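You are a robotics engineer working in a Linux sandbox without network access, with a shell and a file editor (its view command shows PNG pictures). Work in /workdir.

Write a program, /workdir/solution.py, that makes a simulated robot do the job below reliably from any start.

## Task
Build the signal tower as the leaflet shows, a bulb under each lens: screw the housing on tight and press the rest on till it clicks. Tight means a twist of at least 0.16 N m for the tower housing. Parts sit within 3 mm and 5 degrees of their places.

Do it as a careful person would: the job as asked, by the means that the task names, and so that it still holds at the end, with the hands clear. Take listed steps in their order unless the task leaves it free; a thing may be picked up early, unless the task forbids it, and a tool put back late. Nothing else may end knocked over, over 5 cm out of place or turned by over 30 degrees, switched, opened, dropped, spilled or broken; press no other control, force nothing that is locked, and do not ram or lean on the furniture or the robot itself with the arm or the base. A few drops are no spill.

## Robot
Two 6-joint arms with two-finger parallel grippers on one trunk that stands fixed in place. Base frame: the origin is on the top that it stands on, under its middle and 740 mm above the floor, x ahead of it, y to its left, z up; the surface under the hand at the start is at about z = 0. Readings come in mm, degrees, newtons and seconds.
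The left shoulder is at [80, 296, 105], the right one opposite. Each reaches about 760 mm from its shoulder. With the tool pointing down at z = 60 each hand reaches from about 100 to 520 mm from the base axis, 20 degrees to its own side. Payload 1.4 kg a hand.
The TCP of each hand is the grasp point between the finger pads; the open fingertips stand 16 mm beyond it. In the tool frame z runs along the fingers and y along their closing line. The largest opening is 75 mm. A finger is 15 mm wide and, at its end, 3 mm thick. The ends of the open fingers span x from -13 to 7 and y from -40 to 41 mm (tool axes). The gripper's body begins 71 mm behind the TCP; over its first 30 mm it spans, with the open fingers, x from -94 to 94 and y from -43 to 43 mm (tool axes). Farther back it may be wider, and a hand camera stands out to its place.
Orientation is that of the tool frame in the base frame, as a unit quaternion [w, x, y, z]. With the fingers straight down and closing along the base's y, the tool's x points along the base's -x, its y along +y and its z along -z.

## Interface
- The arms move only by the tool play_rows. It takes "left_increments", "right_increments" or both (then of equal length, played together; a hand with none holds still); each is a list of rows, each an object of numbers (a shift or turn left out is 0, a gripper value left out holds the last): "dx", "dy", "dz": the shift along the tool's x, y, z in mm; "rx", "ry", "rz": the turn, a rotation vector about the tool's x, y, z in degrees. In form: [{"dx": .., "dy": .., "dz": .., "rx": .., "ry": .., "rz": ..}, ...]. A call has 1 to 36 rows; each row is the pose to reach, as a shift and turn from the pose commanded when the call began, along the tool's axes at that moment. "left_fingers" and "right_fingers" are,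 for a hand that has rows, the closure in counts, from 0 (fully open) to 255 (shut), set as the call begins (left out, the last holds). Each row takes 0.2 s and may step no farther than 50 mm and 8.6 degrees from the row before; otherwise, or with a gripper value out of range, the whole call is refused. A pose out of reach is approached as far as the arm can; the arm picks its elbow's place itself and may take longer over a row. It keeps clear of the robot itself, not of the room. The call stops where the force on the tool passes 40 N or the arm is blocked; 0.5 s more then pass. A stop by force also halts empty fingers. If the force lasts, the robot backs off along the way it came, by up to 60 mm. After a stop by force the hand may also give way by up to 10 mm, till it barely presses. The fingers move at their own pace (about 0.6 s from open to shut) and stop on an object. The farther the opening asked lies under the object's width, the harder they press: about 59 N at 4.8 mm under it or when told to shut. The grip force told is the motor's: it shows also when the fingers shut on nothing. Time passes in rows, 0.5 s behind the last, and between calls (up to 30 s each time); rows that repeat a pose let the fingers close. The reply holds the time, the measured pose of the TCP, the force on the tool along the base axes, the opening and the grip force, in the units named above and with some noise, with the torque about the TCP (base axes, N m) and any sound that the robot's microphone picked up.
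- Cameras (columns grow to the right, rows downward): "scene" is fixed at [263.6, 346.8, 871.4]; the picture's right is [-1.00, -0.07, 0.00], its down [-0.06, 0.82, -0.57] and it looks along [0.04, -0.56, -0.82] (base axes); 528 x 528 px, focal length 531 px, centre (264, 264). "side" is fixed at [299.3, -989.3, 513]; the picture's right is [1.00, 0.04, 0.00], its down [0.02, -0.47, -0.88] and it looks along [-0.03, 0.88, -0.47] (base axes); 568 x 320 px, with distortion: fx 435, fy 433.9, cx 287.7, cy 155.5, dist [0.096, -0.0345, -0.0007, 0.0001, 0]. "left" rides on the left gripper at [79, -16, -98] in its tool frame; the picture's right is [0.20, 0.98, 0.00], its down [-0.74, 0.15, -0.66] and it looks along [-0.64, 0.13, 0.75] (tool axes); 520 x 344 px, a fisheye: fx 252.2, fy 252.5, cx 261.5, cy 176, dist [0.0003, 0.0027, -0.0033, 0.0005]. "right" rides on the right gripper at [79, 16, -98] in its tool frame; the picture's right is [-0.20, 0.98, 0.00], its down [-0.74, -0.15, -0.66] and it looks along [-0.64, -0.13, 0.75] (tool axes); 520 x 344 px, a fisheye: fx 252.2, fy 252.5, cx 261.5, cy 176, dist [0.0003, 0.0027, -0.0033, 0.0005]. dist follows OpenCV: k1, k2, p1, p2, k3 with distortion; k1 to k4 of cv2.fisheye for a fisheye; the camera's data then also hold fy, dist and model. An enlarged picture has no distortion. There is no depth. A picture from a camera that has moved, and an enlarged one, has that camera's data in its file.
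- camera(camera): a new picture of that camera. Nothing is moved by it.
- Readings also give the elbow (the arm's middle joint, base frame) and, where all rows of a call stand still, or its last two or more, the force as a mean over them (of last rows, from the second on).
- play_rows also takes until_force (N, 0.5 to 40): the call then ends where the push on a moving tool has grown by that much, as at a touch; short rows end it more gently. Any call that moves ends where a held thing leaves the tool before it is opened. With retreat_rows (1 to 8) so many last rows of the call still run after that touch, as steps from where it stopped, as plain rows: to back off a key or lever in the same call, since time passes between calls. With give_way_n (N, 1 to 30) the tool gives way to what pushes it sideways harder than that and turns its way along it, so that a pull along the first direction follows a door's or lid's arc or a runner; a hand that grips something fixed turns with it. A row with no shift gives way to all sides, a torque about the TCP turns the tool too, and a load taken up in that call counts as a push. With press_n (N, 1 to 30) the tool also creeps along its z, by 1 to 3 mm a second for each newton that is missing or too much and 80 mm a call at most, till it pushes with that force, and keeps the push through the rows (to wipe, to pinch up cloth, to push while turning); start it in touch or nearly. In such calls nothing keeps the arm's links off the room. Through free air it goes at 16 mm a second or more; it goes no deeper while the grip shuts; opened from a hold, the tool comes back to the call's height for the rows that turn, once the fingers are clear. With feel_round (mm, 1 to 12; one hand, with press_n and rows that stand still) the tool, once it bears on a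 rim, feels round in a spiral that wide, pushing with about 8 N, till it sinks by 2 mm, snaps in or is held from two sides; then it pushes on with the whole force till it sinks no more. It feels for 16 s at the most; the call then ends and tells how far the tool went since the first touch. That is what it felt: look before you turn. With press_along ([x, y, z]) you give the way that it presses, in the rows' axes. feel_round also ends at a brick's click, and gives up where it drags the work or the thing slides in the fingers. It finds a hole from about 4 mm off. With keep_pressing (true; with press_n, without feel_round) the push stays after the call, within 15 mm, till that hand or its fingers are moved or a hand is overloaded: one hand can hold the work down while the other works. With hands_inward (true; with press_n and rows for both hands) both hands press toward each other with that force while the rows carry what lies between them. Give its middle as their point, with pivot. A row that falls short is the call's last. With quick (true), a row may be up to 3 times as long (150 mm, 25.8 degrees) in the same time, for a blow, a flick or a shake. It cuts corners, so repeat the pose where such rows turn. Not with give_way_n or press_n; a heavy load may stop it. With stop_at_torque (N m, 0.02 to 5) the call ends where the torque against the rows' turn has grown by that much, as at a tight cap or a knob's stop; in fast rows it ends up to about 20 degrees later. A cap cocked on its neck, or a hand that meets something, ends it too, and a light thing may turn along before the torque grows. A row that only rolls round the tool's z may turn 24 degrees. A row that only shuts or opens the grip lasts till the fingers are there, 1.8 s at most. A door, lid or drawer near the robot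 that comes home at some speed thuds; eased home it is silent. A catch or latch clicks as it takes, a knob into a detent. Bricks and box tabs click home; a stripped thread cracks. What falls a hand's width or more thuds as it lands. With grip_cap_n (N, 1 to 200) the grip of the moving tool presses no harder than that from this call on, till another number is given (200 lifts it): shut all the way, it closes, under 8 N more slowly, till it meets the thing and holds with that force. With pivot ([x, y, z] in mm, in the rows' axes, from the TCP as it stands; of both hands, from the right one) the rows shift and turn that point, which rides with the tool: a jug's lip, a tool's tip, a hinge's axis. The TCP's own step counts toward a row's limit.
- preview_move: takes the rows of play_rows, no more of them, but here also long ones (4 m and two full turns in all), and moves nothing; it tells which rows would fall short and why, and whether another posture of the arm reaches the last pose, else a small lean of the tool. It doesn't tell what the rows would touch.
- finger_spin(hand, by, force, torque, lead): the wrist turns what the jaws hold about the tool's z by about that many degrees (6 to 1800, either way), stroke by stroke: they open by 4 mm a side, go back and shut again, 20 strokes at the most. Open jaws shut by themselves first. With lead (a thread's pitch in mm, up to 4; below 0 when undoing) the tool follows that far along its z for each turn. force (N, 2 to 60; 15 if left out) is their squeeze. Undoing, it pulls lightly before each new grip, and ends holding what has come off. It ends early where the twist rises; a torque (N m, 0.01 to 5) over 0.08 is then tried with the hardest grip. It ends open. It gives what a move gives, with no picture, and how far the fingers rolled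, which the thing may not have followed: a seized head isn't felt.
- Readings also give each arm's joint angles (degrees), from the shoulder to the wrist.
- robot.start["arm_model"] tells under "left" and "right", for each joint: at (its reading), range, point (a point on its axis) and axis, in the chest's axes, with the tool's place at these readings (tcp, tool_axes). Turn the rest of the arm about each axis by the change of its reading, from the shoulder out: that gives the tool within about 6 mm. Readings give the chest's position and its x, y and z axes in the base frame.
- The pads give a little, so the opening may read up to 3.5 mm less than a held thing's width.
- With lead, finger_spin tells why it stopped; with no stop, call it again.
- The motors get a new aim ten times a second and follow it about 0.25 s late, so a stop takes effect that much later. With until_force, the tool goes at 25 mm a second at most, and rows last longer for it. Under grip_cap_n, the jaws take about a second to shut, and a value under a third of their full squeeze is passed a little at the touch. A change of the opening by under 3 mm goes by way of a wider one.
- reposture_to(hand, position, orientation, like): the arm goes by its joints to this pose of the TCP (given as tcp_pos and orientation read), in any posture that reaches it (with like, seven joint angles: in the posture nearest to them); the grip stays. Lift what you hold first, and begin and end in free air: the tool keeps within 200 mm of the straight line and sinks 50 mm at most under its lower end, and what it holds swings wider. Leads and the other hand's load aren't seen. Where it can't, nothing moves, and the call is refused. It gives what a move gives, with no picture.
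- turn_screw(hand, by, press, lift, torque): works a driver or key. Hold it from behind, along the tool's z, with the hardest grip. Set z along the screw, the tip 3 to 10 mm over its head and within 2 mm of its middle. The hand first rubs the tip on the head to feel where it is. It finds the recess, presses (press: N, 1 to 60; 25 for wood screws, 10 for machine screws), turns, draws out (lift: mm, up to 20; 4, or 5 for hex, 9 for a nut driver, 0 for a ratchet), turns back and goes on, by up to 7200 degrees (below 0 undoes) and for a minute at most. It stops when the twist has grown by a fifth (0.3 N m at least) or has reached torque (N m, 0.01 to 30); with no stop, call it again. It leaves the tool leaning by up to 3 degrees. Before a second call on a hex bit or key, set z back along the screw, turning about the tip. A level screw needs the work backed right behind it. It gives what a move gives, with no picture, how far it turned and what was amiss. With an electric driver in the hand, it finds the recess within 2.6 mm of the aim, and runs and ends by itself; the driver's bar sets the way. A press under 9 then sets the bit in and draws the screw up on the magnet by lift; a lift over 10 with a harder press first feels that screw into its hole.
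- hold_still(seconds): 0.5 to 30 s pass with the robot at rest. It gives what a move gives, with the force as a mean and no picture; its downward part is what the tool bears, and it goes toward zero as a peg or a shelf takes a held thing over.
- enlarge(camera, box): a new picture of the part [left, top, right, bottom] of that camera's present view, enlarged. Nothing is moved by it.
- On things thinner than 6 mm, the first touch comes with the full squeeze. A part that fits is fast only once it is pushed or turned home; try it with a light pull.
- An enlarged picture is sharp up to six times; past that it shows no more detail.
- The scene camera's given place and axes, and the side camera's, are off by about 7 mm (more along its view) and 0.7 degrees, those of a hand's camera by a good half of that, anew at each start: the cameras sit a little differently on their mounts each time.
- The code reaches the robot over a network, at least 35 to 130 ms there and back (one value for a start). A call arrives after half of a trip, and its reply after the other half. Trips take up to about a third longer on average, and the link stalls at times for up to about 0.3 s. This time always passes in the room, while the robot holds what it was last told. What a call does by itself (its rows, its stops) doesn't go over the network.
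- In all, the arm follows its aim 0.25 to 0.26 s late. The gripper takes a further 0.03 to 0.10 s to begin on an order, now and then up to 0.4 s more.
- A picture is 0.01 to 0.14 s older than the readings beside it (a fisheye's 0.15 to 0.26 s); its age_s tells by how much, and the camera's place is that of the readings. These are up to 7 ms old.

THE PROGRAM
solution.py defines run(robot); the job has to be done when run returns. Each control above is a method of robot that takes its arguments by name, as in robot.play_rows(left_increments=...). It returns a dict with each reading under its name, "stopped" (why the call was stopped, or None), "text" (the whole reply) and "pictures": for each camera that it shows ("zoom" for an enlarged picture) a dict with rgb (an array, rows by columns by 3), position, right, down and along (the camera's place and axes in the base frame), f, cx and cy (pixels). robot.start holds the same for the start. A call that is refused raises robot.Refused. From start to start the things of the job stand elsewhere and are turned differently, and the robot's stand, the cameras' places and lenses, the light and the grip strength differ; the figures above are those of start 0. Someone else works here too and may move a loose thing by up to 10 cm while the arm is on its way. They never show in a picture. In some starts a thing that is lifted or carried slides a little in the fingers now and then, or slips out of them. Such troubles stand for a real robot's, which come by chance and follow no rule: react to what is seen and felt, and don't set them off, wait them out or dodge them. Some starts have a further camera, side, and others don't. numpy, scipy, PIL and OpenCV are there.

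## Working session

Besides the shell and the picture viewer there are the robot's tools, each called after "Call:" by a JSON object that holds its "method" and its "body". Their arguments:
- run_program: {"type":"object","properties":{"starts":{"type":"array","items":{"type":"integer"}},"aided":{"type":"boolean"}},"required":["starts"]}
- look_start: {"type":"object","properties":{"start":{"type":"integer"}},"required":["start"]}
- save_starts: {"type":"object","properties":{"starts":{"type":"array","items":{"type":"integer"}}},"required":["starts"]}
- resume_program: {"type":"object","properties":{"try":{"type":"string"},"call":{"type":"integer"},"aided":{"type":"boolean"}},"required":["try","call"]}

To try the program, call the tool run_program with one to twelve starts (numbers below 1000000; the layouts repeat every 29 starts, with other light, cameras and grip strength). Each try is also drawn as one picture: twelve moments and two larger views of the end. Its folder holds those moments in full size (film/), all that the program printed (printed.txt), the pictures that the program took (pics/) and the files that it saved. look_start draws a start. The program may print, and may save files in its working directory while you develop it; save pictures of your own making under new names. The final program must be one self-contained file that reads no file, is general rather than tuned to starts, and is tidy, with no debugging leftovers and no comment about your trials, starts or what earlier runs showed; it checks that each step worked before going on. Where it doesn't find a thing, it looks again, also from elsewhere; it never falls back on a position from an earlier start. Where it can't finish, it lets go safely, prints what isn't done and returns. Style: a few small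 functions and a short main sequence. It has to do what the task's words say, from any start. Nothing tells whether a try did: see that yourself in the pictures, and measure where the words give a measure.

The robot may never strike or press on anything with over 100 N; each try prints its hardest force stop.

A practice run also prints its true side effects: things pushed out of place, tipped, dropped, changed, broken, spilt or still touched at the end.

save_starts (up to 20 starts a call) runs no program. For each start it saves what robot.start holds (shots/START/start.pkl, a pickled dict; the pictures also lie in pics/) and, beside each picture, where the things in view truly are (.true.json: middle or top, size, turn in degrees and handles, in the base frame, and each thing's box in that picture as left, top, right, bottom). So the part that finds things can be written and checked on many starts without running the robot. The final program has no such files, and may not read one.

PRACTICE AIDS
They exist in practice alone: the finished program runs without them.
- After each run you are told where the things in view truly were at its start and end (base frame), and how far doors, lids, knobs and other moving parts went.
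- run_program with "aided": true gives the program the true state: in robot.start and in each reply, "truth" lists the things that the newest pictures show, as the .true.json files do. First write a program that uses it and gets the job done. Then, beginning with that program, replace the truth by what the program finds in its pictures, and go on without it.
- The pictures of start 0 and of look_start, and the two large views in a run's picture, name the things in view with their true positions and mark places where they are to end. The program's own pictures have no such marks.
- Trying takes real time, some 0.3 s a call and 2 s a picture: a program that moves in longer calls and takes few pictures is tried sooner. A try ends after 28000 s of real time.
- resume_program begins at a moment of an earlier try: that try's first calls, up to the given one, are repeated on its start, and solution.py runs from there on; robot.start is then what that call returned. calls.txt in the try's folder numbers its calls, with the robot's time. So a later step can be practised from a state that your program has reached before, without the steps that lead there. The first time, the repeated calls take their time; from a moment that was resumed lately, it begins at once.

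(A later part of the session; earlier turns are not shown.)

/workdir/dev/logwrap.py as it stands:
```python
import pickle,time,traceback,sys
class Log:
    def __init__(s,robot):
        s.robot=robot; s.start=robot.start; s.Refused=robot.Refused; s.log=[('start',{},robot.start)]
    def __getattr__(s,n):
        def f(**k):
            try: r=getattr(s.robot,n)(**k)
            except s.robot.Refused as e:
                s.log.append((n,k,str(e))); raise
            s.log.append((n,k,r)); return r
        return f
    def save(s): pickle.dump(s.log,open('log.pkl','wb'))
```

```bash
cd /workdir && ls && wc -l src/*.py dev/devrun.py && cat src/a_geometry.py src/b_vision.py
```

```text
dev
lay.py
mont.py
pics
runs
shots
solution.py
src
start0
v
  142 src/a_geometry.py
  112 src/b_vision.py
  192 src/c_parts.py
  174 src/d_arm.py
  188 src/e_cell.py
   79 src/f_task.py
  101 src/g_plan.py
  238 src/h_steps.py
   50 dev/devrun.py
 1276 total
"""Build the signal tower: housing, four times bulb and lens, buzzer, cap.

The parts are found by fitting their turned outlines to the pictures. The same sightings
calibrate the arms and the cameras. Lengths are in mm, in the robot's base frame.
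"""
from collections import Counter
from contextlib import suppress
from copy import copy
from itertools import islice

import cv2
import numpy as np
from scipy.optimize import least_squares
from scipy.sparse.csgraph import shortest_path
from scipy.spatial import cKDTree
from scipy.spatial.transform import Rotation

UP = np.array([0., 0., 1.])
ORDER = ["housing", "bulb", "blue", "bulb", "green", "bulb", "orange", "bulb", "red", "buzzer", "cap"]


class Trouble(Exception):
    """A step did not work."""


class NoWay(Trouble):
    """An arm cannot get there."""


# ---------------------------------------------------------------- geometry

def unit(v):
    return v / (np.linalg.norm(v, axis=-1, keepdims=True) + 1e-12)


def dot(a, b):
    return np.sum(a * b, axis=-1)


def turned(R, v):
    return (R @ v[..., None])[..., 0]


def rotation(vector):
    return Rotation.from_rotvec(vector).as_matrix()


def heading(angle):
    return np.stack([np.cos(angle), np.sin(angle), 0 * angle], -1)


def angle_between(a, b):
    return np.degrees(np.arccos(np.clip(dot(a, b), -1, 1)))


def frame_about(axis, toward):
    """Axes with z along the axis and x as near as can be to the given direction."""
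    y = unit(np.cross(axis, toward))
    return np.stack([np.cross(y, axis), y, axis + 0 * y], -1)


def grid(span, step):
    x = np.arange(-(span // step), span // step + 1) * step
    return np.stack(np.broadcast_arrays(x[None, :], x[:, None], 0.), -1)


def tool_axes(azimuth, tilt):
    """The fingers close level and point down, leaning by the tilt toward the azimuth (radians)."""
    azimuth, tilt = np.broadcast_arrays(azimuth, tilt)
    z = np.sin(tilt)[..., None] * heading(azimuth) - np.cos(tilt)[..., None] * UP
    y = np.cross(UP, heading(azimuth))
    return np.stack([np.cross(y, z), y, z], -1)


# ---------------------------------------------------------------- kinematics

SHOULDER = {"left": np.array([60., 300., 105.]), "right": np.array([60., -300., 105.])}
OFFSET, UPPER_ARM, FOREARM, WRIST_LINK, TOOL = 20., 264., 252.3, 74.1, np.array([44., 0., 166.1])
LIMITS = np.radians([[-145, -85, 14, -71, -80, -115], [145, 115, 156, 99.5, 80, 115]])
HOME = np.radians([0, 25, 59, 96, 0, 0])
MOUNT = {"left": (np.array([78.8, -16.3, -97.8]), rotation(np.radians([-34.36, -27.98, 74.71]))),
         "right": (np.array([78.5, 16.3, -98.3]), rotation(np.radians([-29.49, -36.27, 96.79])))}


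def chain(q):
    """Shoulder, elbow, wrist, wrist centre and TCP (from the first axis), and the tool's axes."""
    out = heading(q[..., 0])
    across = np.cross(UP, out)
    points = [OFFSET * out]
    for length, pitch in zip((UPPER_ARM, FOREARM, WRIST_LINK), np.moveaxis(np.cumsum(q[..., 1:4], -1), -1, 0)):
        link = np.sin(pitch)[..., None] * out + np.cos(pitch)[..., None] * UP
        points.append(points[-1] + length * link)
    z = np.cos(q[..., 4:5]) * link + np.sin(q[..., 4:5]) * across
    x = np.cross(across, link)
    x = np.cos(q[..., 5:6]) * x + np.sin(q[..., 5:6]) * np.cross(z, x)
    R = np.stack([x, np.cross(z, x), z], -1)
    return [*points, points[-1] + R @ TOOL], R


def joints(tcp, R):
    """The inverse of chain; a pose out of reach gets a straight elbow."""
    centre = tcp - R @ TOOL
    out = unit(centre * [1, 1, 0])
    across = np.cross(UP, out)
    side = dot(R[..., 2], across)
    link = unit(R[..., 2] - side[..., None] * across)
    wrist = centre - WRIST_LINK * link - OFFSET * out
    bend = np.arccos(np.clip((dot(wrist, wrist) - UPPER_ARM ** 2 - FOREARM ** 2) / (2 * UPPER_ARM * FOREARM), -1, 1))
    lean = np.arctan2(dot(wrist, out), wrist[..., 2])
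    lean = lean - np.arctan2(FOREARM * np.sin(bend), UPPER_ARM + FOREARM * np.cos(bend))
    pitch = np.arctan2(dot(link, out), link[..., 2]) % (2 * np.pi)
    x = np.cross(across, link)
    roll = np.arctan2(dot(np.cross(x, R[..., 0]), R[..., 2]), dot(x, R[..., 0]))
    return np.stack([np.arctan2(out[..., 1], out[..., 0]), lean, bend, pitch - lean - bend, np.arcsin(side), roll], -1)


# What calibration finds for each arm and camera, by its likely size: shift and turn of the camera,
# then for an arm the joints' offsets, its own shift and the sag of shoulder and wrist.
ARM_SPREAD = np.r_[[3.] * 3, [.005] * 3, np.radians([.7, .7, .7, 4, 2.5, 2.5]), [4.] * 3, .005, .02]
FIXED_SPREAD = np.r_[[6.] * 3, [.01] * 3]


def joint_error(error, q):
    sag = np.zeros(np.shape(q))
    sag[..., 1] = error[15] * np.sin(q[..., 1])
    sag[..., 3] = error[16] * np.sin(q[..., 1:4].sum(-1))
    return error[6:12] + sag


def arm_origin(hand, error):
    return SHOULDER[hand] + error[12:15] + chain(HOME)[0][-1] - chain(HOME + error[6:12])[0][-1]


def true_camera(name, error, place, axes):
    """Where a camera truly is, from the place and axes that its picture gives."""
    if name in MOUNT:
        R = axes @ MOUNT[name][1].T
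        q = joints(place - R @ MOUNT[name][0] - SHOULDER[name], R)
        points, R = chain(q + joint_error(error, q))
        place, axes = arm_origin(name, error) + points[-1] + R @ MOUNT[name][0], R @ MOUNT[name][1]
    return place + axes @ error[:3], axes @ rotation(error[3:6])


# ---------------------------------------------------------------- pictures

class View:
    """A picture with its camera."""

    def __init__(self, name, picture):
        self.name, self.rgb, self.blurred = name, picture["rgb"], {}
        axes = np.stack([picture["right"], picture["down"], picture["along"]], 1)
        self.told = np.array(picture["position"], float), Rotation.from_matrix(axes).as_matrix()
        self.eye, self.axes = self.told
        self.focal = np.array([picture["f"], picture.get("fy", picture["f"])])
        self.middle = np.array([picture["cx"], picture["cy"]]) - .5
        self.lens, self.dist = picture.get("model"), picture.get("dist")
        self.size = np.array(self.rgb.shape[1::-1])

    def correct(self, error):
        self.eye, self.axes = true_camera(self.name, error, *self.told)
        return self

    def project(self, points):
        local = (points - self.eye) @ self.axes
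        if self.lens == "fisheye":
            r = np.hypot(local[..., 0], local[..., 1]) + 1e-9
            angle = np.minimum(np.arctan2(r, local[..., 2]), 1.6)
            xy = local[..., :2] * (angle * np.polyval([*self.dist[::-1], 1], angle ** 2) / r)[..., None]
        else:
            xy = local[..., :2] / np.maximum(local[..., 2:], 1.)
            if self.lens == "radial":
                xy = xy * np.polyval([self.dist[1], self.dist[0], 1], np.minimum(dot(xy, xy), 1))[..., None]
        return xy * self.focal + self.middle

    def inside(self, pixels):
        ok = np.all((pixels > 2) & (pixels < self.size - 3), -1)
        return ok & (np.linalg.norm(pixels - self.middle, axis=-1) < 255) if self.lens == "fisheye" else ok

    def scale(self, point):
        """Pixels for each mm at this point."""
        return self.focal[0] / np.linalg.norm(point - self.eye)

    def colours(self, pixels, blur=1.):
        """The logarithm of the colour at these pixels, so that shade cancels in differences."""
        blur = round(max(blur, .5) * 2) / 2
        if blur not in self.blurred:
            self.blurred[blur] = cv2.GaussianBlur(np.log(self.rgb.astype(np.float32) + 12), (0, 0), blur)
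        count = pixels.size // 2
        rows = np.zeros((count // 1024 + 1, 1024, 2), np.float32)
        rows.reshape(-1, 2)[:count] = np.clip(pixels, -9, 9999).reshape(-1, 2)
        found = cv2.remap(self.blurred[blur], rows, None, cv2.INTER_LINEAR, None, cv2.BORDER_REPLICATE)
        return found.reshape(-1, 3)[:count].reshape(*pixels.shape[:-1], 3)

    def contrast(self, pixels, directions, blur=1.):
        step = directions * blur
        return np.linalg.norm(self.colours(pixels + step, blur) - self.colours(pixels - step, blur), axis=-1)


# ---------------------------------------------------------------- the leaflet

LEAFLET_WIDTH, LEAFLET_LENGTH, LEAFLET_DEPTH, LEAFLET_LEAN = 420., 297., 193., np.radians(27)
BLUE, GREEN, ORANGE, RED, INK = np.array([[-17, -12, -4], [-17, -6, -10], [-1, -6, -15], [-3, -16, -15], [-12] * 3]) / 10
# Place on the sheet, way to the blank paper on either side, and colour against that paper.
DRAWINGS = [(80, 219, 28, BLUE), (-163, 131, 28, GREEN), (0, 131, 28, ORANGE), (162, 131, 28, RED), (20, 61, 24, RED),
            (20, 40, 24, GREEN), (20, 17, 28, INK), (-163, 49, 29, INK), (142, 68, 38, INK), (142, 20, 38, INK),
            (-162, 215, 45, INK), (-81, 219, 28, INK / 2), (-81, 15, 30, INK * .7), (162, 186, 29, BLUE * .3),
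            (-81, 99, 29, GREEN * .3), (81, 99, 29, ORANGE * .3), (162, 99, 27, ORANGE * .3), (-163, 12, 29, RED * .35)]


def leaflet_fit(view, poses):
    """How many drawings show at each pose (x, y of the lower edge's middle, direction of that edge)."""
    along = heading(poses[:, 2])
    slope = np.sin(LEAFLET_LEAN) * np.cross(UP, along) + np.cos(LEAFLET_LEAN) * UP
    foot = poses * [1, 1, 0]
    total = np.zeros(len(poses))
    hopeful = np.flatnonzero(dot(np.cross(along, slope), view.eye - foot) > 0)
    for count, (u, w, beside, colour) in enumerate(DRAWINGS):
        hopeful = hopeful[total[hopeful] > 0] if count == 4 else hopeful
        if not len(hopeful):
            break
        places = u + beside * np.array([[0], [-1], [1]])
        pixels = view.project((foot[hopeful] + w * slope[hopeful])[:, None] + along[hopeful, None] * places)
        seen = view.colours(pixels, 1.5)
        miss = seen[:, :1] - seen[:, 1:] - colour
        miss -= .4 * miss.mean(-1, keepdims=True)
        match = np.maximum(1 - 2 * np.sqrt(dot(miss, miss).max(1) / (colour @ colour)), 0)
        total[hopeful] += match * view.inside(pixels[:, 0])
    return total


def best_poses(views, middle, spans, steps, count):
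    ranges = [m + np.arange(-a, a + 1e-6, b) for m, a, b in zip(middle, spans, steps)]
    poses = np.stack(np.meshgrid(*ranges), -1).reshape(-1, 3)
    scores = sum(leaflet_fit(view, poses) for view in views)
    return [(scores[i], poses[i]) for i in np.argsort(-scores)[:count]]


def find_leaflet(views):
    """The number of drawings seen, and the leaflet's pose."""
    rough = best_poses(views, (480, 0, 0), (300, 480, np.pi), (10, 10, .08), 20)
    return max((best_poses(views, pose, (12, 12, .08), (3, 3, .02), 1)[0] for _, pose in rough), key=lambda b: b[0])


def leaflet_faces(pose):
    """The leaflet and its prop as a prism: outward normals and their offsets."""
    along = heading(pose[2])
    back = np.cross(UP, along)
    foot = pose * [1, 1, 0]
    ridge = foot + LEAFLET_LENGTH * (np.sin(LEAFLET_LEAN) * back + np.cos(LEAFLET_LEAN) * UP)
    rear = foot + LEAFLET_DEPTH * back
    faces = [(unit(np.cross(along, ridge - foot)), foot), (unit(np.cross(ridge - rear, along)), rear), (UP, ridge),
             (along, foot + along * LEAFLET_WIDTH / 2), (-along, foot - along * LEAFLET_WIDTH / 2), (-back, foot)]
    return np.array([n for n, _ in faces]), np.array([n @ p for n, p in faces])
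```

```bash
cd /workdir && cat src/c_parts.py src/d_arm.py
```

```text
# ---------------------------------------------------------------- the parts

# Outline (radius, height) from foot to top, and the radius of a ring that shows on the top.
SHAPES = {"lens": ([(24.9, 0), (24.9, 33.3), (21, 34), (21, 39.4), (19.5, 41)], 9),
          "buzzer": ([(25, 0), (25, 23.3), (21, 24), (21, 29.4), (19.5, 31)], 0),
          "cap": ([(25, 0), (25, 15.4), (23.3, 17.8)], 0),
          "bulb": ([(7.25, 0), (7.25, 8.3), (8.25, 8.3), (8.25, 24.3), (6.9, 26)], 3.8),
          "base": ([(45, 0), (45, 7.3), (20, 8), (20, 18.4), (18.5, 20)], 0)}
HUES = {"blue": (-.6, -.15, .8), "green": (-.7, .7, 0), "orange": (.65, .1, -.75), "red": (.82, -.4, -.42)}


class Part:
    """A turned part, placed by the middle of its foot and its axis."""

    def __init__(self, kind, foot, axis=UP, score=0.):
        self.kind, self.foot, self.axis, self.score = kind, np.array(foot, float), axis, score
        outline, self.ring = SHAPES.get(kind, SHAPES["lens"])
        self.outline = np.array(outline, float)
        self.radius, self.height = self.outline.max(0)

    @property
    def middle(self):
        return self.foot + self.axis * self.height / 2

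    def moved(self, shift, R=np.eye(3), pivot=0.):
        return Part(self.kind, R @ (self.foot - pivot) + pivot + shift, R @ self.axis, self.score)

    def holds(self, points):
        offset = points - self.foot
        z = offset @ self.axis
        radius = np.interp(z, self.outline[:, 1] + 1e-6 * np.arange(len(self.outline)), self.outline[:, 0], 0, 0)
        return dot(offset, offset) - z * z < radius * (radius - .1) - 1e-6

    def ring_at(self, radius, height, eye, angles):
        """Points of a ring round the axis; the angles count from the side that faces the eye."""
        return self.foot + (radius * heading(angles) + height * UP) @ frame_about(self.axis, eye - self.foot).T

    def edges(self, eye):
        """Points on its rims and on its flanks as seen from the eye, and the edges' directions there."""
        rings = [*self.outline, *[(self.ring, self.height)] * (self.ring > 0)]
        angles = np.linspace(0, 2 * np.pi, 41)[1:]
        points = [self.ring_at(r, z, eye, angles) for r, z in rings]
        tangents = [self.ring_at(1, 0, eye, angles + np.pi / 2) - self.foot] * len(rings)
        away = np.linalg.norm(np.cross(eye - self.foot, self.axis))
        for (r, low), (r_top, high) in zip(self.outline, self.outline[1:]):
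            if r == r_top and away > r:
                for z in np.arange(low + 1, high - .5, 2):
                    points.append(self.ring_at(r, z, eye, np.arccos(r / away) * np.array([-1, 1])))
                    tangents.append([self.axis] * 2)
        return np.vstack(points), np.vstack(tangents)

    def balls(self):
        r = min(self.radius, self.height / 2)
        middles = self.ring_at(self.radius - r, self.height / 2, np.array([1., 9e3, 1.]), np.arange(6) * np.pi / 3)
        return np.c_[middles, [r * 1.15] * 6]


def visible_edges(view, parts, others=()):
    """The parts' edge points that show in the view, their pixels and the edges' normals there."""
    points, tangents = map(np.vstack, zip(*[part.edges(view.eye) for part in parts]))
    rays = points[:, None] + unit(view.eye - points)[:, None] * np.linspace(.8, 9, 14)[:, None] ** 2
    shown = ~np.any([part.holds(rays).any(1) for part in (*parts, *others)], 0)
    points, tangents = points[shown], tangents[shown]
    pixels = view.project(points)
    return points, pixels, unit(view.project(points + .1 * tangents) - pixels)[:, ::-1] * [-1, 1]


def edge_score(view, pixels, normals):
    """From 0 to 1: how well edges of the picture run through these pixels."""
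    across, along = view.contrast(pixels, normals), view.contrast(pixels, normals[..., ::-1] * [1, -1])
    return np.mean(across ** 2 / (across ** 2 + 4 * along ** 2 + .002) * view.inside(pixels), -1)


def slide(view, parts, shifts, others=()):
    """The best of these shifts for the parts, and its score."""
    points, _, normals = visible_edges(view, parts, others)
    scores = edge_score(view, view.project(points[::2] + shifts[:, None]), normals[::2])
    return shifts[scores.argmax()], scores.max()


def nearest_edges(view, pixels, normals, reach):
    """How far along its normal the best edge lies from each pixel, and that edge's contrast."""
    steps = np.linspace(-reach, reach, 31)
    contrast = view.contrast(pixels[:, None] + normals[:, None] * steps[:, None], normals[:, None])
    before, at, after = contrast[:, :-2], contrast[:, 1:-1], contrast[:, 2:]
    peaks = at * (at >= before) * (at > after)
    best = np.arange(len(pixels)), (peaks * np.exp(-3 * (steps[1:-1] / reach) ** 2)).argmax(1)
    rest = np.clip(.5 * (before - after)[best] / np.minimum((before - 2 * at + after)[best], -1e-9), -.5, .5)
    return steps[1 + best[1]] + rest * reach / 15, peaks[best] * view.inside(pixels)


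def fit(view, parts, loose=30., lean=8., others=(), reaches=(2.5, 1.8, 1.2, .8, .6, .6)):
    """Move the parts as one body onto the picture's edges; loose (mm) and lean (degrees) say how freely."""
    stiffness = 1 / np.r_[np.ones(3) * loose, np.radians([lean] * 3)] ** 2
    total = np.zeros(6)
    for reach in reaches:
        pivot = parts[-1].middle
        reach = max(reach * view.scale(pivot), 1.5)
        points, pixels, normals = visible_edges(view, parts, others)
        misses, contrast = nearest_edges(view, pixels, normals, reach)
        slopes = np.stack([dot(view.project(points + .1 * way) - pixels, normals) * 10 for way in np.eye(3)], 1)
        slopes = np.c_[slopes, np.cross(points - pivot, slopes)]
        step, noise = np.zeros(6), reach / 2
        for _ in range(6):
            weights = contrast / (contrast + .05) / (1 + ((misses - slopes @ step) / noise) ** 2) ** 2
            noise = max(reach / 4, .4)
            weighted = slopes.T * weights / (2 * noise) ** 2
            step = np.linalg.solve(weighted @ slopes + np.diag(stiffness), weighted @ misses - stiffness * total)
        total += step
        parts = [part.moved(step[:3], rotation(step[3:]), pivot) for part in parts]
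    return parts, edge_score(view, *visible_edges(view, parts, others)[1:])


def tints(view, part):
    """The colours of a part's centre, top and flank, against the table round it."""
    def tint(radius, height, arc=np.pi):
        return np.median(view.colours(view.project(part.ring_at(radius, height, view.eye, np.linspace(-arc, arc, 24)))), 0)
    table = tint(part.radius + 14, 0, 2.2)
    top, flank = part.outline[-1], part.outline[1]
    return (tint(top[0] * .15, top[1]) - table, tint(top[0] * .8, top[1]) - table,
            tint(flank[0], flank[1] * .7, 1.2) - table)


def ring_votes(view, radius, height, places, step):
    """For each place of a grid, how well a level ring of this radius shows above it."""
    flat = view.colours(view.project(places + height * UP))
    gradient = cv2.Sobel(flat, -1, 1, 0) + 1j * cv2.Sobel(flat, -1, 0, 1)
    field = (gradient ** 2).sum(-1) / ((np.abs(gradient) ** 2).sum(-1) + .1)
    offsets = grid(radius + 3 * step, step)
    offsets = offsets[..., 0] + 1j * offsets[..., 1]
    ring = np.exp(-((np.abs(offsets) - radius) / step) ** 2)
    ring = ring / ring.sum() * np.exp(2j * np.angle(offsets))
    return cv2.filter2D(field.real, -1, ring.real) + cv2.filter2D(field.imag, -1, ring.imag)


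def candidates(view, shape, middle, span):
    """This shape at the places on the table where it fits the view."""
    model = Part(shape, (0, 0, 0))
    radius, height = model.outline[1 if shape == "base" else -2]
    step = 1.2 if shape == "bulb" else 2.
    places = grid(span, step) + middle
    votes = ring_votes(view, radius - .5, height + .5, places, step)
    peaks = np.argwhere((votes == cv2.dilate(votes, np.ones((9, 9)))) & (votes > .2))
    peaks = peaks[view.inside(view.project(places[tuple(peaks.T)] + model.middle))]
    for peak in sorted(map(tuple, peaks), key=lambda p: -votes[p])[:25]:
        shift, score = slide(view, [model.moved(places[peak])], grid(4, 1).reshape(-1, 3))
        if score > .4:
            yield Part(shape, places[peak] + shift, UP, score)


def kind_of(view, part):
    """What a fitted shape is by its colours, or None."""
    centre, top, flank = tints(view, part)
    hue = flank - flank.mean()
    plain = np.linalg.norm(hue) < .2
    marked = np.linalg.norm(centre - top) > .35
    if np.ptp(top) > .35:
        return None
    if part.kind in ("base", "buzzer"):
        return part.kind if plain and not marked and top.mean() < -.1 and flank.mean() < -.3 else None
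    if top.mean() < 0:
        return None
    if part.kind == "bulb":
        return "bulb" if centre[0] - centre[2] > .35 and centre[0] > top[0] - .3 else None
    if part.kind == "cap":
        return "cap" if plain and not marked and top.mean() > .1 else None
    if plain:
        return "housing" if marked else None
    return max(HUES, key=lambda name: hue @ HUES[name])


FINGER_RIM = np.array([[6.5, 44.2, -12.8], [6.5, 39.9, 13.7], [6.5, 37.5, 14.2], [-3.5, 37.5, 14.2], [-19.5, 37.5, -1.8]])


def find_tcp(views):
    """Where the TCP lies in a hand camera's own axes, from the rims of the open fingers in its views."""
    place, axes = MOUNT[views[0].name]
    sides = np.diff(FINGER_RIM, axis=0)
    points = (FINGER_RIM[:-1] + np.linspace(.1, .9, 5)[:, None, None] * sides).reshape(-1, 3)
    points, ahead = [np.vstack([p, p * [1, -1, 1]]) @ axes for p in (points, points + np.tile(sides, (5, 1)) / 50)]
    tcp = -place @ axes
    for span, step in ((13, 1.), (1.5, .25)):
        trials = tcp + (grid(span, step) + grid(span, step)[0, :, :1, None, None] * UP).reshape(-1, 3)
        scores = 0
        for view in views:
            def project(local):
                return view.project(view.eye + local @ view.axes.T)
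            normals = unit(project(tcp + ahead) - project(tcp + points))[:, ::-1] * [-1, 1]
            scores += edge_score(view, project(trials[:, None] + points), normals)
        tcp = trials[scores.argmax()]
    return tcp

# ---------------------------------------------------------------- moving an arm

FULL_OPENING = 75.
FINGER = np.array([[1, 2, 12, 4], [-1, 4, 1, 7], [-16, 3, -2, 4], [-3, 8, -18, 9], [-30, 4, -18, 8], [-5, 17, -42, 14],
                   [-40, 14, -44, 15], [-80, 14, -52, 15]])     # balls: x, y beyond the pad, z, radius
BODY = np.array([[-20, 20, -80, 28], [-20, -20, -80, 28], [-70, 20, -80, 28], [-70, -20, -80, 28], [-44, 0, -120, 36],
                 [40, 0, -112, 16], [-44, 0, -166, 42]])
STAND = [(-8, 0, 50, 55), (-10, 0, 40, 110), (-35, 0, 35, 260), (-90, 0, 50, 800)]      # posts: x, y, radius, height


class Arm:
    """One arm, moved in true poses: its calibration stands between them and its readings."""

    def __init__(self, cell, hand):
        self.cell, self.hand = cell, hand
        self.held = None        # the part in the fingers, placed in the tool's frame
        self.rest = self.posture(self.q()[0], 200, 150, 0.)

    @property
    def other(self):
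        return next(arm for arm in self.cell.arms if arm is not self)

    @property
    def error(self):
        return self.cell.errors[self.hand]

    def reading(self, name):
        return self.cell.reply[f"{self.hand}_{name}"]

    def read_pose(self):
        return np.array(self.reading("tcp_pos")), Rotation.from_quat(np.roll(self.reading("orientation"), -1)).as_matrix()

    def q(self):
        tcp, R = self.read_pose()
        q = joints(tcp - SHOULDER[self.hand], R)
        return q + joint_error(self.error, q)

    def pose(self, q=None):
        points, R = chain(self.q() if q is None else q)
        return points[-1] + arm_origin(self.hand, self.error), R

    def solve(self, tcp, R):
        return joints(tcp - arm_origin(self.hand, self.error), R)

    def leeway(self, q):
        """Degrees to the nearest joint limit."""
        both = np.stack([q, q - joint_error(self.error, q)])
        return np.degrees(np.minimum(both - LIMITS[0], LIMITS[1] - both).min(axis=(0, -1)))

    def load(self):
        return self.held.moved(*self.pose())

    def hold(self, part):
        tcp, R = self.pose()
        self.held = part.moved(-R.T @ tcp, R.T)

    def balls(self, q, opening, loaded=False):
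        """Fingers, hand and links as balls: their middles and radii."""
        (shoulder, elbow, wrist, centre, tcp), R = chain(q)
        finger = FINGER + [0, opening / 2, 0, 0]
        local = [finger, finger * [1, -1, 1, 1], [[*(MOUNT[self.hand][0] + [6, 0, -7]), 20]], BODY]
        if loaded:
            local.insert(0, self.held.balls())
        local = np.vstack(local)
        motor = centre + 55 * unit(np.cross(centre - wrist, np.cross(UP, shoulder)))
        links = [motor, wrist, elbow] + [a + t * (b - a) for a, b in ((wrist, elbow), (elbow, shoulder))
                                         for t in (.16, .32, .48, .64, .8)]
        middles = np.concatenate([tcp[..., None, :] + local[:, :3] @ np.swapaxes(R, -1, -2), np.stack(links, -2)], -2)
        return middles + arm_origin(self.hand, self.error), np.r_[local[:, 3], 38, 44, 52, [36] * 10]

    def clearance(self, q, opening, posts, planning=False):
        """The least distance to anything else in each posture; a plan takes the other arm to be at rest."""
        middles, radii = self.balls(q, opening, self.held and not planning)
        posts = np.array([*posts, *STAND, (*SHOULDER[self.hand][:2], 46, 140)])
        beside = np.linalg.norm(middles[..., None, :2] - posts[:, :2], axis=-1) - posts[:, 2]
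        above = middles[..., None, 2] - posts[:, 3]
        gaps = np.where((beside > 0) & (above > 0), np.hypot(beside, above), np.maximum(beside, above))
        gaps[..., -5:, -1] = np.inf
        gap = np.minimum(gaps.min(-1), middles[..., 2] + np.where(radii < 10, 15, 0))
        if self.cell.leaflet is not None:
            normals, offsets = leaflet_faces(self.cell.leaflet)
            gap = np.minimum(gap, (middles @ normals.T - offsets).max(-1) - 8)
            gap = np.minimum(gap, self.cell.wall[1] - middles @ self.cell.wall[0])
        other = self.other
        others, sizes = other.balls(other.rest if planning else other.q(), FULL_OPENING)
        others, sizes = np.vstack([others[sizes > 14], SHOULDER[other.hand] - [0, 0, 35]]), np.r_[sizes[sizes > 14], 65]
        squares = dot(middles, middles)[..., None] - 2 * middles @ others.T + dot(others, others)
        gap = np.minimum(gap, (np.sqrt(np.abs(squares)) - sizes).min(-1) - 15)
        return (gap - radii).min(-1)

    def posture(self, pan, radius, height, tilt, turn=0.):
        """Joints for a TCP given about the arm's first axis (angles in radians)."""
        pan, radius, height = np.broadcast_arrays(pan, radius, height)
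        tcp = radius[..., None] * heading(pan) + (height - SHOULDER[self.hand][2])[..., None] * UP
        return joints(tcp, tool_axes(pan + turn, tilt))

    def route(self, goal):
        """Postures that lead to the goal well clear of everything."""
        start, opening, posts = self.q(), self.reading("opening"), self.cell.posts()
        nodes = [start, goal]
        for q in (start, goal):
            tcp, R = self.pose(q)
            nodes += [self.solve(tcp + rise * UP, R) for rise in (35, 80)]
            nodes += [self.posture(q[0], *rest) for rest in ((190, 120, .2), (190, 240, .5), (300, 150, .4),
                                                             (330, 290, .6), (470, 170, .6), (400, 400, 1.1))]
        nodes = np.array([q for i, q in enumerate(nodes) if i < 2 or self.leeway(q) > 0])
        costs = np.zeros((len(nodes), len(nodes)))
        least = min(5, self.clearance(nodes[:2], opening, posts).min() - 2)
        for i, j in zip(*np.triu_indices(len(nodes), 1)):
            length = np.linalg.norm((nodes[i] - nodes[j]) * [400, 400, 300, 200, 150, 80])
            gaps = self.clearance(np.linspace(nodes[i], nodes[j], int(length / 20) + 3), opening, posts)
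            if gaps.min() > least:
                costs[i, j] = 20 + length * (1 + np.mean(np.maximum(45 - gaps, 0) ** 2) / 30)
        before = shortest_path(costs, directed=False, indices=1, return_predecessors=True)[1]
        if before[0] < 0:
            raise NoWay(f"the {self.hand} arm has no clear way")
        path = [0]
        while path[-1] != 1:
            path.append(before[path[-1]])
        return nodes[path]

    def rows(self, postures):
        """The rows that lead through these true postures."""
        here, axes = self.read_pose()
        points, R = chain(postures - joint_error(self.error, postures))
        shifts = (points[-1] + SHOULDER[self.hand] - here) @ axes
        turns = Rotation.from_matrix(axes.T @ R).as_rotvec(degrees=True)
        return [dict(zip(("dx", "dy", "dz", "rx", "ry", "rz"), row)) for row in np.c_[shifts, turns].tolist()]

    def play(self, rows, opening=None, **options):
        options[f"{self.hand}_increments"] = rows
        if opening is not None:
            options[f"{self.hand}_fingers"] = int(round(255 * (1 - opening / FULL_OPENING)))
        return self.cell.act("play_rows", **options)

    def follow(self, postures, step=35, **options):
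        """Pass through the postures in rows of at most this step; a stop on the way is trouble."""
        fine = np.vstack([np.linspace(a, b, 200) for a, b in zip(postures, postures[1:])])
        tcp, R = self.pose(fine)
        turns = np.degrees(Rotation.from_matrix(R[1:] @ np.swapaxes(R[:-1], 1, 2)).magnitude())
        way = np.r_[0, np.cumsum(np.maximum(np.linalg.norm(np.diff(tcp, axis=0), axis=1) / step, turns / 6) + 1e-9)]
        marks = np.linspace(0, way[-1], int(way[-1]) + 2)[1:]
        marks = np.stack([np.interp(marks, way, column) for column in fine.T], 1)
        for piece in np.array_split(marks, len(marks) // 34 + 1):
            stopped = self.play(self.rows(np.vstack([piece, piece[-1], piece[-1]])), **options)
            if stopped:
                raise Trouble(f"the {self.hand} arm was stopped: {stopped}")

    def travel(self, goal, **options):
        if np.abs(goal - self.q()).max() > .02 or options:
            self.follow(self.route(goal), **options)

    def shift(self, tcp, R, step=20, **options):
        """Go straight to a pose nearby."""
        here, axes = self.pose()
        turn = Rotation.from_matrix(R @ axes.T).as_rotvec()
        share = np.linspace(0, 1, 6)[:, None]
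        self.follow(self.solve(here + share * (tcp - here), rotation(share * turn) @ axes), step, **options)

    def move(self, tcp, R, within=2., step=20):
        """Shift, and take up what the joints' friction leaves over."""
        for _ in range(3):
            here, axes = self.pose()
            if np.linalg.norm(tcp - here) > within or np.linalg.norm(R - axes) > .03:
                self.shift(tcp, R, step)

    def rise(self, height):
        tcp, R = self.pose()
        self.shift(tcp + height * UP, R)

    def press(self, force, rows=8, **options):
        """Creep straight down till the tool pushes with this force."""
        return self.play([{}] * rows, press_n=force, press_along=(-UP @ self.pose()[1]).tolist(), **options)
```

```bash
cd /workdir && cat src/e_cell.py src/f_task.py
```

```text
# ---------------------------------------------------------------- the work place

class Cell:
    """What is known of the work place: parts, leaflet, and the calibration of arms and cameras."""

    def __init__(self, robot):
        self.robot, self.reply = robot, robot.start
        self.whole = {name: View(name, picture) for name, picture in robot.start["pictures"].items()}
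        self.spreads = {name: ARM_SPREAD if name in MOUNT else FIXED_SPREAD for name in self.whole}
        self.errors = {name: 0 * spread for name, spread in self.spreads.items()}
        self.arms = [Arm(self, hand) for hand in SHOULDER]
        self.tcp_seen = {}
        self.sightings = {name: [] for name in self.whole}
        self.loose, self.tower = [], []
        self.leaflet = self.wall = self.cluttered = None
        self.rack, self.heard = [], ""
        self.first_balls = [arm.balls(arm.q(), FULL_OPENING) for arm in self.arms]

    def act(self, control, **options):
        """Make a move, note what is heard, and tell why it stopped."""
        self.reply = getattr(self.robot, control)(**options)
        self.heard += "".join(line for line in self.reply["text"].splitlines() if line.startswith("heard"))
        return self.reply["stopped"]

    def posts(self, without=None, tower=None):
        """What stands on the table, as upright posts: x, y, radius, height."""
        posts = [(*part.middle[:2], part.radius, part.foot[2] + part.height) for part in self.loose if part is not without]
        for part in self.tower if tower is None else tower:
            posts += [(*part.foot[:2], r, part.foot[2] + z) for r, z in part.outline[1::2]]
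        return posts + [(x, y, 12, 10) for x, y, _ in self.rack]

    def map_ground(self, views):
        """Tell the bare grey table from the blue rack and from what lies beyond the table's edge."""
        places = (grid(660, 15) + [380, 0, 5]).reshape(-1, 3)
        count, hue = 1e-6, 0
        for view in views:
            pixels = view.correct(self.errors[view.name]).project(places)
            colours = view.colours(pixels)
            seen = view.inside(pixels) & (colours.max(1) > np.log(65))
            count, hue = count + seen, hue + seen[:, None] * (colours - colours.mean(1, keepdims=True))
        hue = hue / count[:, None]
        hue -= np.median(hue[count > 2], 0)
        self.cluttered = places[(count < 1) | (np.linalg.norm(hue, axis=1) > .15)]
        blue = places[hue @ HUES["blue"] > .45]
        self.rack = [place for place in blue if all(np.linalg.norm(place - p.foot) > 38 for p in self.loose)]

    def missing(self):
        return Counter(["base", *ORDER]) - Counter(part.kind for part in self.loose + self.tower)

    def place_leaflet(self, views):
        """Enter the leaflet, and the wall that stands some way behind it."""
        score, pose = find_leaflet([view.correct(self.errors[view.name]) for view in views])
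        print("leaflet", score, pose)
        if score > 4.5:
            back = np.cross(UP, heading(pose[2]))
            reached = [(middles @ back + radii).max() for middles, radii in self.first_balls]
            self.leaflet, self.wall = pose, (back, max(back[:2] @ pose[:2] + 260, *reached) + 10)

    def look(self, name, point=None, span=None):
        """A new picture, enlarged to the span (mm) round the point if one is given."""
        if point is None:
            self.whole[name] = View(name, self.robot.camera(camera=name)["pictures"][name])
            return self.whole[name].correct(self.errors[name])
        whole = self.aimed(name)
        half = np.clip(span * whole.scale(point), whole.size[0] / 12, whole.size.min() / 2)
        middle = np.clip(whole.project(point), half, whole.size - half)
        reply = self.robot.enlarge(camera=name, box=[*map(float, middle - half), *map(float, middle + half)])
        return View(name, reply["pictures"]["zoom"]).correct(self.errors[name])

    def aimed(self, name):
        """The camera's whole view as it stands now; its picture may be old."""
        view = copy(self.whole[name])
        for arm in self.arms:
            if arm.hand == name:
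                tcp, R = arm.read_pose()
                view.told = tcp + R @ MOUNT[name][0], R @ MOUNT[name][1]
        return view.correct(self.errors[name])

    def hidden(self, point, eye):
        """Whether the robot or the leaflet stands between the eye and the point."""
        ray = np.linspace(point, eye, 80)
        if self.leaflet is not None:
            normals, offsets = leaflet_faces(self.leaflet)
            if np.any((ray @ normals.T - offsets).max(-1) < -5):
                return True
        for arm in self.arms:
            middles, radii = arm.balls(arm.q(), FULL_OPENING)
            inside = np.linalg.norm(ray[:, None] - middles, axis=-1) < radii * .7
            if np.any(inside & ~inside[-1]):
                return True
        return min(np.hypot(*(point[:2] - at[:2])) for at in (STAND[0], *SHOULDER.values())) < 55

    def detect(self, view, middle=(350, 0, 0), span=850):
        """The upright parts that the view shows on the table, within the span of the middle."""
        places = (grid(span, span / 40) + middle).reshape(-1, 3)
        places = places[view.inside(view.project(places + 15 * UP)) & (np.abs(places[:, 0] - 380) < 500)]
        places = places[view.focal[0] > .4 * np.linalg.norm(places - view.eye, axis=1)]
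        if not len(places):
            return []
        area = (places.min(0) + places.max(0)) / 2, np.ptp(places, axis=0).max() / 2 + 50
        found = []
        for part in sorted((p for shape in SHAPES for p in candidates(view, shape, *area)), key=lambda p: -p.score):
            part.kind = kind_of(view, part)
            crowded = any(np.hypot(*(part.foot - p.foot)[:2]) < part.radius + p.radius - 8 for p in found)
            if part.kind and not crowded and not self.hidden(part.foot + part.height * UP, view.eye):
                found.append(part)
        return found

    def note(self, view, seen, spot, height=0.):
        """Keep a sighting of a fitted part that stands at this height over the spot."""
        distance, scale = np.linalg.norm(seen.middle - view.eye), view.scale(seen.middle)
        blur = (.3 + .5 / scale) / (2 * seen.radius)
        spread = np.r_[[np.hypot(.6 / scale, .4 + distance / 500)] * 2, np.hypot(blur * distance, .8)]
        weights = frame_about(unit(seen.middle - view.eye) @ view.axes, np.array([1., 0, 0])) / spread
        self.sightings[view.name].append((*view.told, (seen.middle - view.eye) @ view.axes, weights, seen.axis @ view.axes,
                                          1 / (.015 + 2 * blur), height + seen.height / 2, spot))

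    def calibrate(self):
        """Find the errors of arms and cameras, and the parts' places, that best explain all sightings."""
        spots = list({id(s[-1]): s[-1] for sightings in self.sightings.values() for s in sightings}.values())
        tables = {name: [*map(np.array, list(zip(*sightings))[:-1]), [spots.index(s[-1]) for s in sightings]]
                  for name, sightings in self.sightings.items() if sightings}
        cuts = np.cumsum([len(spread) for spread in self.spreads.values()])

        def unpack(x):
            *pieces, places = np.split(x, cuts)
            errors = {name: piece * spread for piece, (name, spread) in zip(pieces, self.spreads.items())}
            return errors, np.c_[places.reshape(-1, 2), np.zeros(len(spots))]

        def misses(x):
            errors, places = unpack(x)
            out = [x[:cuts[-1]]]
            for hand, tcp in self.tcp_seen.items():
                expected = (-MOUNT[hand][0] @ MOUNT[hand][1] - errors[hand][:3]) @ rotation(errors[hand][3:6])
                out.append((expected - tcp) / [.3, .3, .8])
            for name, (place, axes, local, weights, axis, firmness, height, index) in tables.items():
                eye, axes = true_camera(name, errors[name], place, axes)
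                offsets = (places[index] + height[:, None] * UP - eye)[:, None] @ axes - local[:, None]
                miss = np.c_[(offsets @ weights)[:, 0], np.cross(axes[:, 2], axis) * firmness[:, None]]
                out.append((miss / (1 + dot(miss, miss)[:, None] / 25) ** .35).ravel())
            return np.concatenate(out)

        first = [self.errors[name] / spread for name, spread in self.spreads.items()] + [spot.foot[:2] for spot in spots]
        self.errors, places = unpack(least_squares(misses, np.concatenate(first), ftol=1e-4, max_nfev=25).x)
        for spot, place in zip(spots, places):
            spot.foot = place
        for part in self.tower[1:]:
            part.foot[:2] = self.tower[0].foot[:2]

    def learn(self, view, found):
        """Enter the found parts in the map, and calibrate by those that it already holds."""
        new = []
        practised = len({id(s[-1]) for s in self.sightings[view.name]}) > 2
        for part in found:
            seen = fit(view, [part], lean=3)[0][0]
            if not self.match(view, seen, part, 28 if practised else 0 if part.kind == "bulb" else 90):
                new.append((part, (seen.middle - view.eye) @ view.axes, seen.axis @ view.axes))
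        self.calibrate()
        view.correct(self.errors[view.name])
        for part, middle, axis in new:
            ray, axis = view.axes @ middle, view.axes @ axis
            seen = Part(part.kind, view.eye + ray - axis * part.height / 2, axis)
            part.foot = (view.eye + ray * (part.height / 2 - view.eye[2]) / ray[2]) * [1, 1, 0]
            if not self.match(view, seen, part, 22) and part.score > .68:
                self.loose.append(part)
                self.note(view, seen, part)

    def match(self, view, seen, part, gate):
        """Count the sighting for the nearest known part of its kind, if that lies within the gate."""
        known = [(np.linalg.norm(p.foot - part.foot), p) for p in self.loose + self.tower[:1] if p.kind == part.kind]
        distance, spot = min(known, key=lambda k: k[0], default=(np.inf, None))
        if distance < gate:
            spot.score = max(spot.score, part.score)
            self.note(view, seen, spot)
        return distance < gate

    def first_sight(self, view):
        """Before it is calibrated a wrist may sag by some degrees: take the sag that shows the parts best."""
        def trial(sag):
            return self.detect(view.correct(self.errors[view.name] + np.radians(sag) * np.eye(len(ARM_SPREAD))[9]))
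        sag, found = max(((sag, trial(sag)) for sag in (0, -3, 3, -6, 6)), key=lambda t: sum(p.score ** 4 for p in t[1]))
        view.correct(self.errors[view.name] + np.radians(sag) * np.eye(len(ARM_SPREAD))[9])
        return found

    def study(self, view, *area):
        unpractised = view.name in MOUNT and len(self.sightings[view.name]) < 2
        self.learn(view, self.first_sight(view) if unpractised else self.detect(view, *area))

# ---------------------------------------------------------------- looking round

def lookouts(arm, radius, height, tilt):
    """Go in turn to the postures of a sweep round the arm's first axis that are free."""
    inward = -np.sign(SHOULDER[arm.hand][1])
    for pan in np.radians([40, 80, 0, -40, -75]) * inward:
        q = arm.posture(pan, radius, height, tilt)
        if arm.leeway(q) > 0 and arm.clearance(q, FULL_OPENING, arm.cell.posts()) > 15:
            with suppress(NoWay):
                arm.travel(q)
                yield


def comb(cell, name):
    """Go through a camera's view in enlarged pieces while a part is missing."""
    whole = cell.aimed(name)
    places = (grid(800, 50) + [350, 0, 10]).reshape(-1, 3)
    reach = np.min([np.linalg.norm(places - shoulder, axis=1) for shoulder in SHOULDER.values()], 0)
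    places = places[whole.inside(whole.project(places)) & (places[:, 0] > -10) & (reach < 820)]
    places = places[np.linalg.norm(places - whole.eye, axis=1) < 4 * whole.focal[0]]
    places = np.array([place for place in places if not cell.hidden(place, whole.eye)])
    while len(places) > 3 and cell.missing():
        neighbours = (np.linalg.norm(places[:, None] - places, axis=-1) < 150).sum(1)
        best = np.argmax(neighbours * np.exp(-np.linalg.norm(places - [350, 0, 0], axis=1) / 500))
        view = cell.look(name, places[best], 170)
        cell.study(view)
        covered = np.all(np.abs(view.project(places) / view.size - .5) < .43, 1)
        places = places[~covered & (np.arange(len(places)) != best)]


def search(cell):
    """Look for the missing parts: with the fixed cameras, then with the hands from near and far."""
    for name in cell.whole:
        if name not in MOUNT and cell.missing():
            comb(cell, name)
    for lookout in ((200, 150, 0.), (400, 200, .45)):
        for arm in sorted(cell.arms, key=lambda arm: -len(cell.sightings[arm.hand])):
            if cell.missing():
                arm.other.travel(arm.other.rest)
                for _ in lookouts(arm, *lookout):
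                    cell.study(cell.look(arm.hand))
                    comb(cell, arm.hand)
                    if not cell.missing():
                        break


def choose_rest(arm):
    """Let the arm rest as far outward as the room allows."""
    for pan in np.radians([50, 25]) * np.sign(SHOULDER[arm.hand][1]):
        q = arm.posture(pan, 200, 150, 0.)
        if arm.cell.leaflet is not None and arm.clearance(np.linspace(arm.rest, q, 8), FULL_OPENING, []).min() > 20:
            arm.rest = q
            return


def survey(cell):
    """Draw the arms back, calibrate them, and map the leaflet and the parts."""
    firsts = dict(cell.whole)
    for arm in cell.arms:
        arm.travel(arm.rest)
    views = [cell.look(name) for name in sorted(cell.whole, key=lambda name: name in MOUNT)]
    cell.tcp_seen = {hand: find_tcp([firsts[hand], cell.whole[hand]]) for hand in MOUNT}
    for view in views:
        cell.study(view)
    cell.place_leaflet(views)
    for arm in cell.arms:
        for _ in islice(lookouts(arm, 200, 150, 0.), 2):
            views.append(cell.look(arm.hand))
            cell.study(views[-1])
        choose_rest(arm)
        arm.travel(arm.rest)
    cell.place_leaflet(views + [firsts[hand] for hand in MOUNT])
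    search(cell)
    if "base" in cell.missing():
        raise Trouble("the base was not found")
    cell.tower = [max((part for part in cell.loose if part.kind == "base"), key=lambda part: part.score)]
    cell.loose = [part for part in cell.loose if part.kind != "base"]
    cell.map_ground(views)
```

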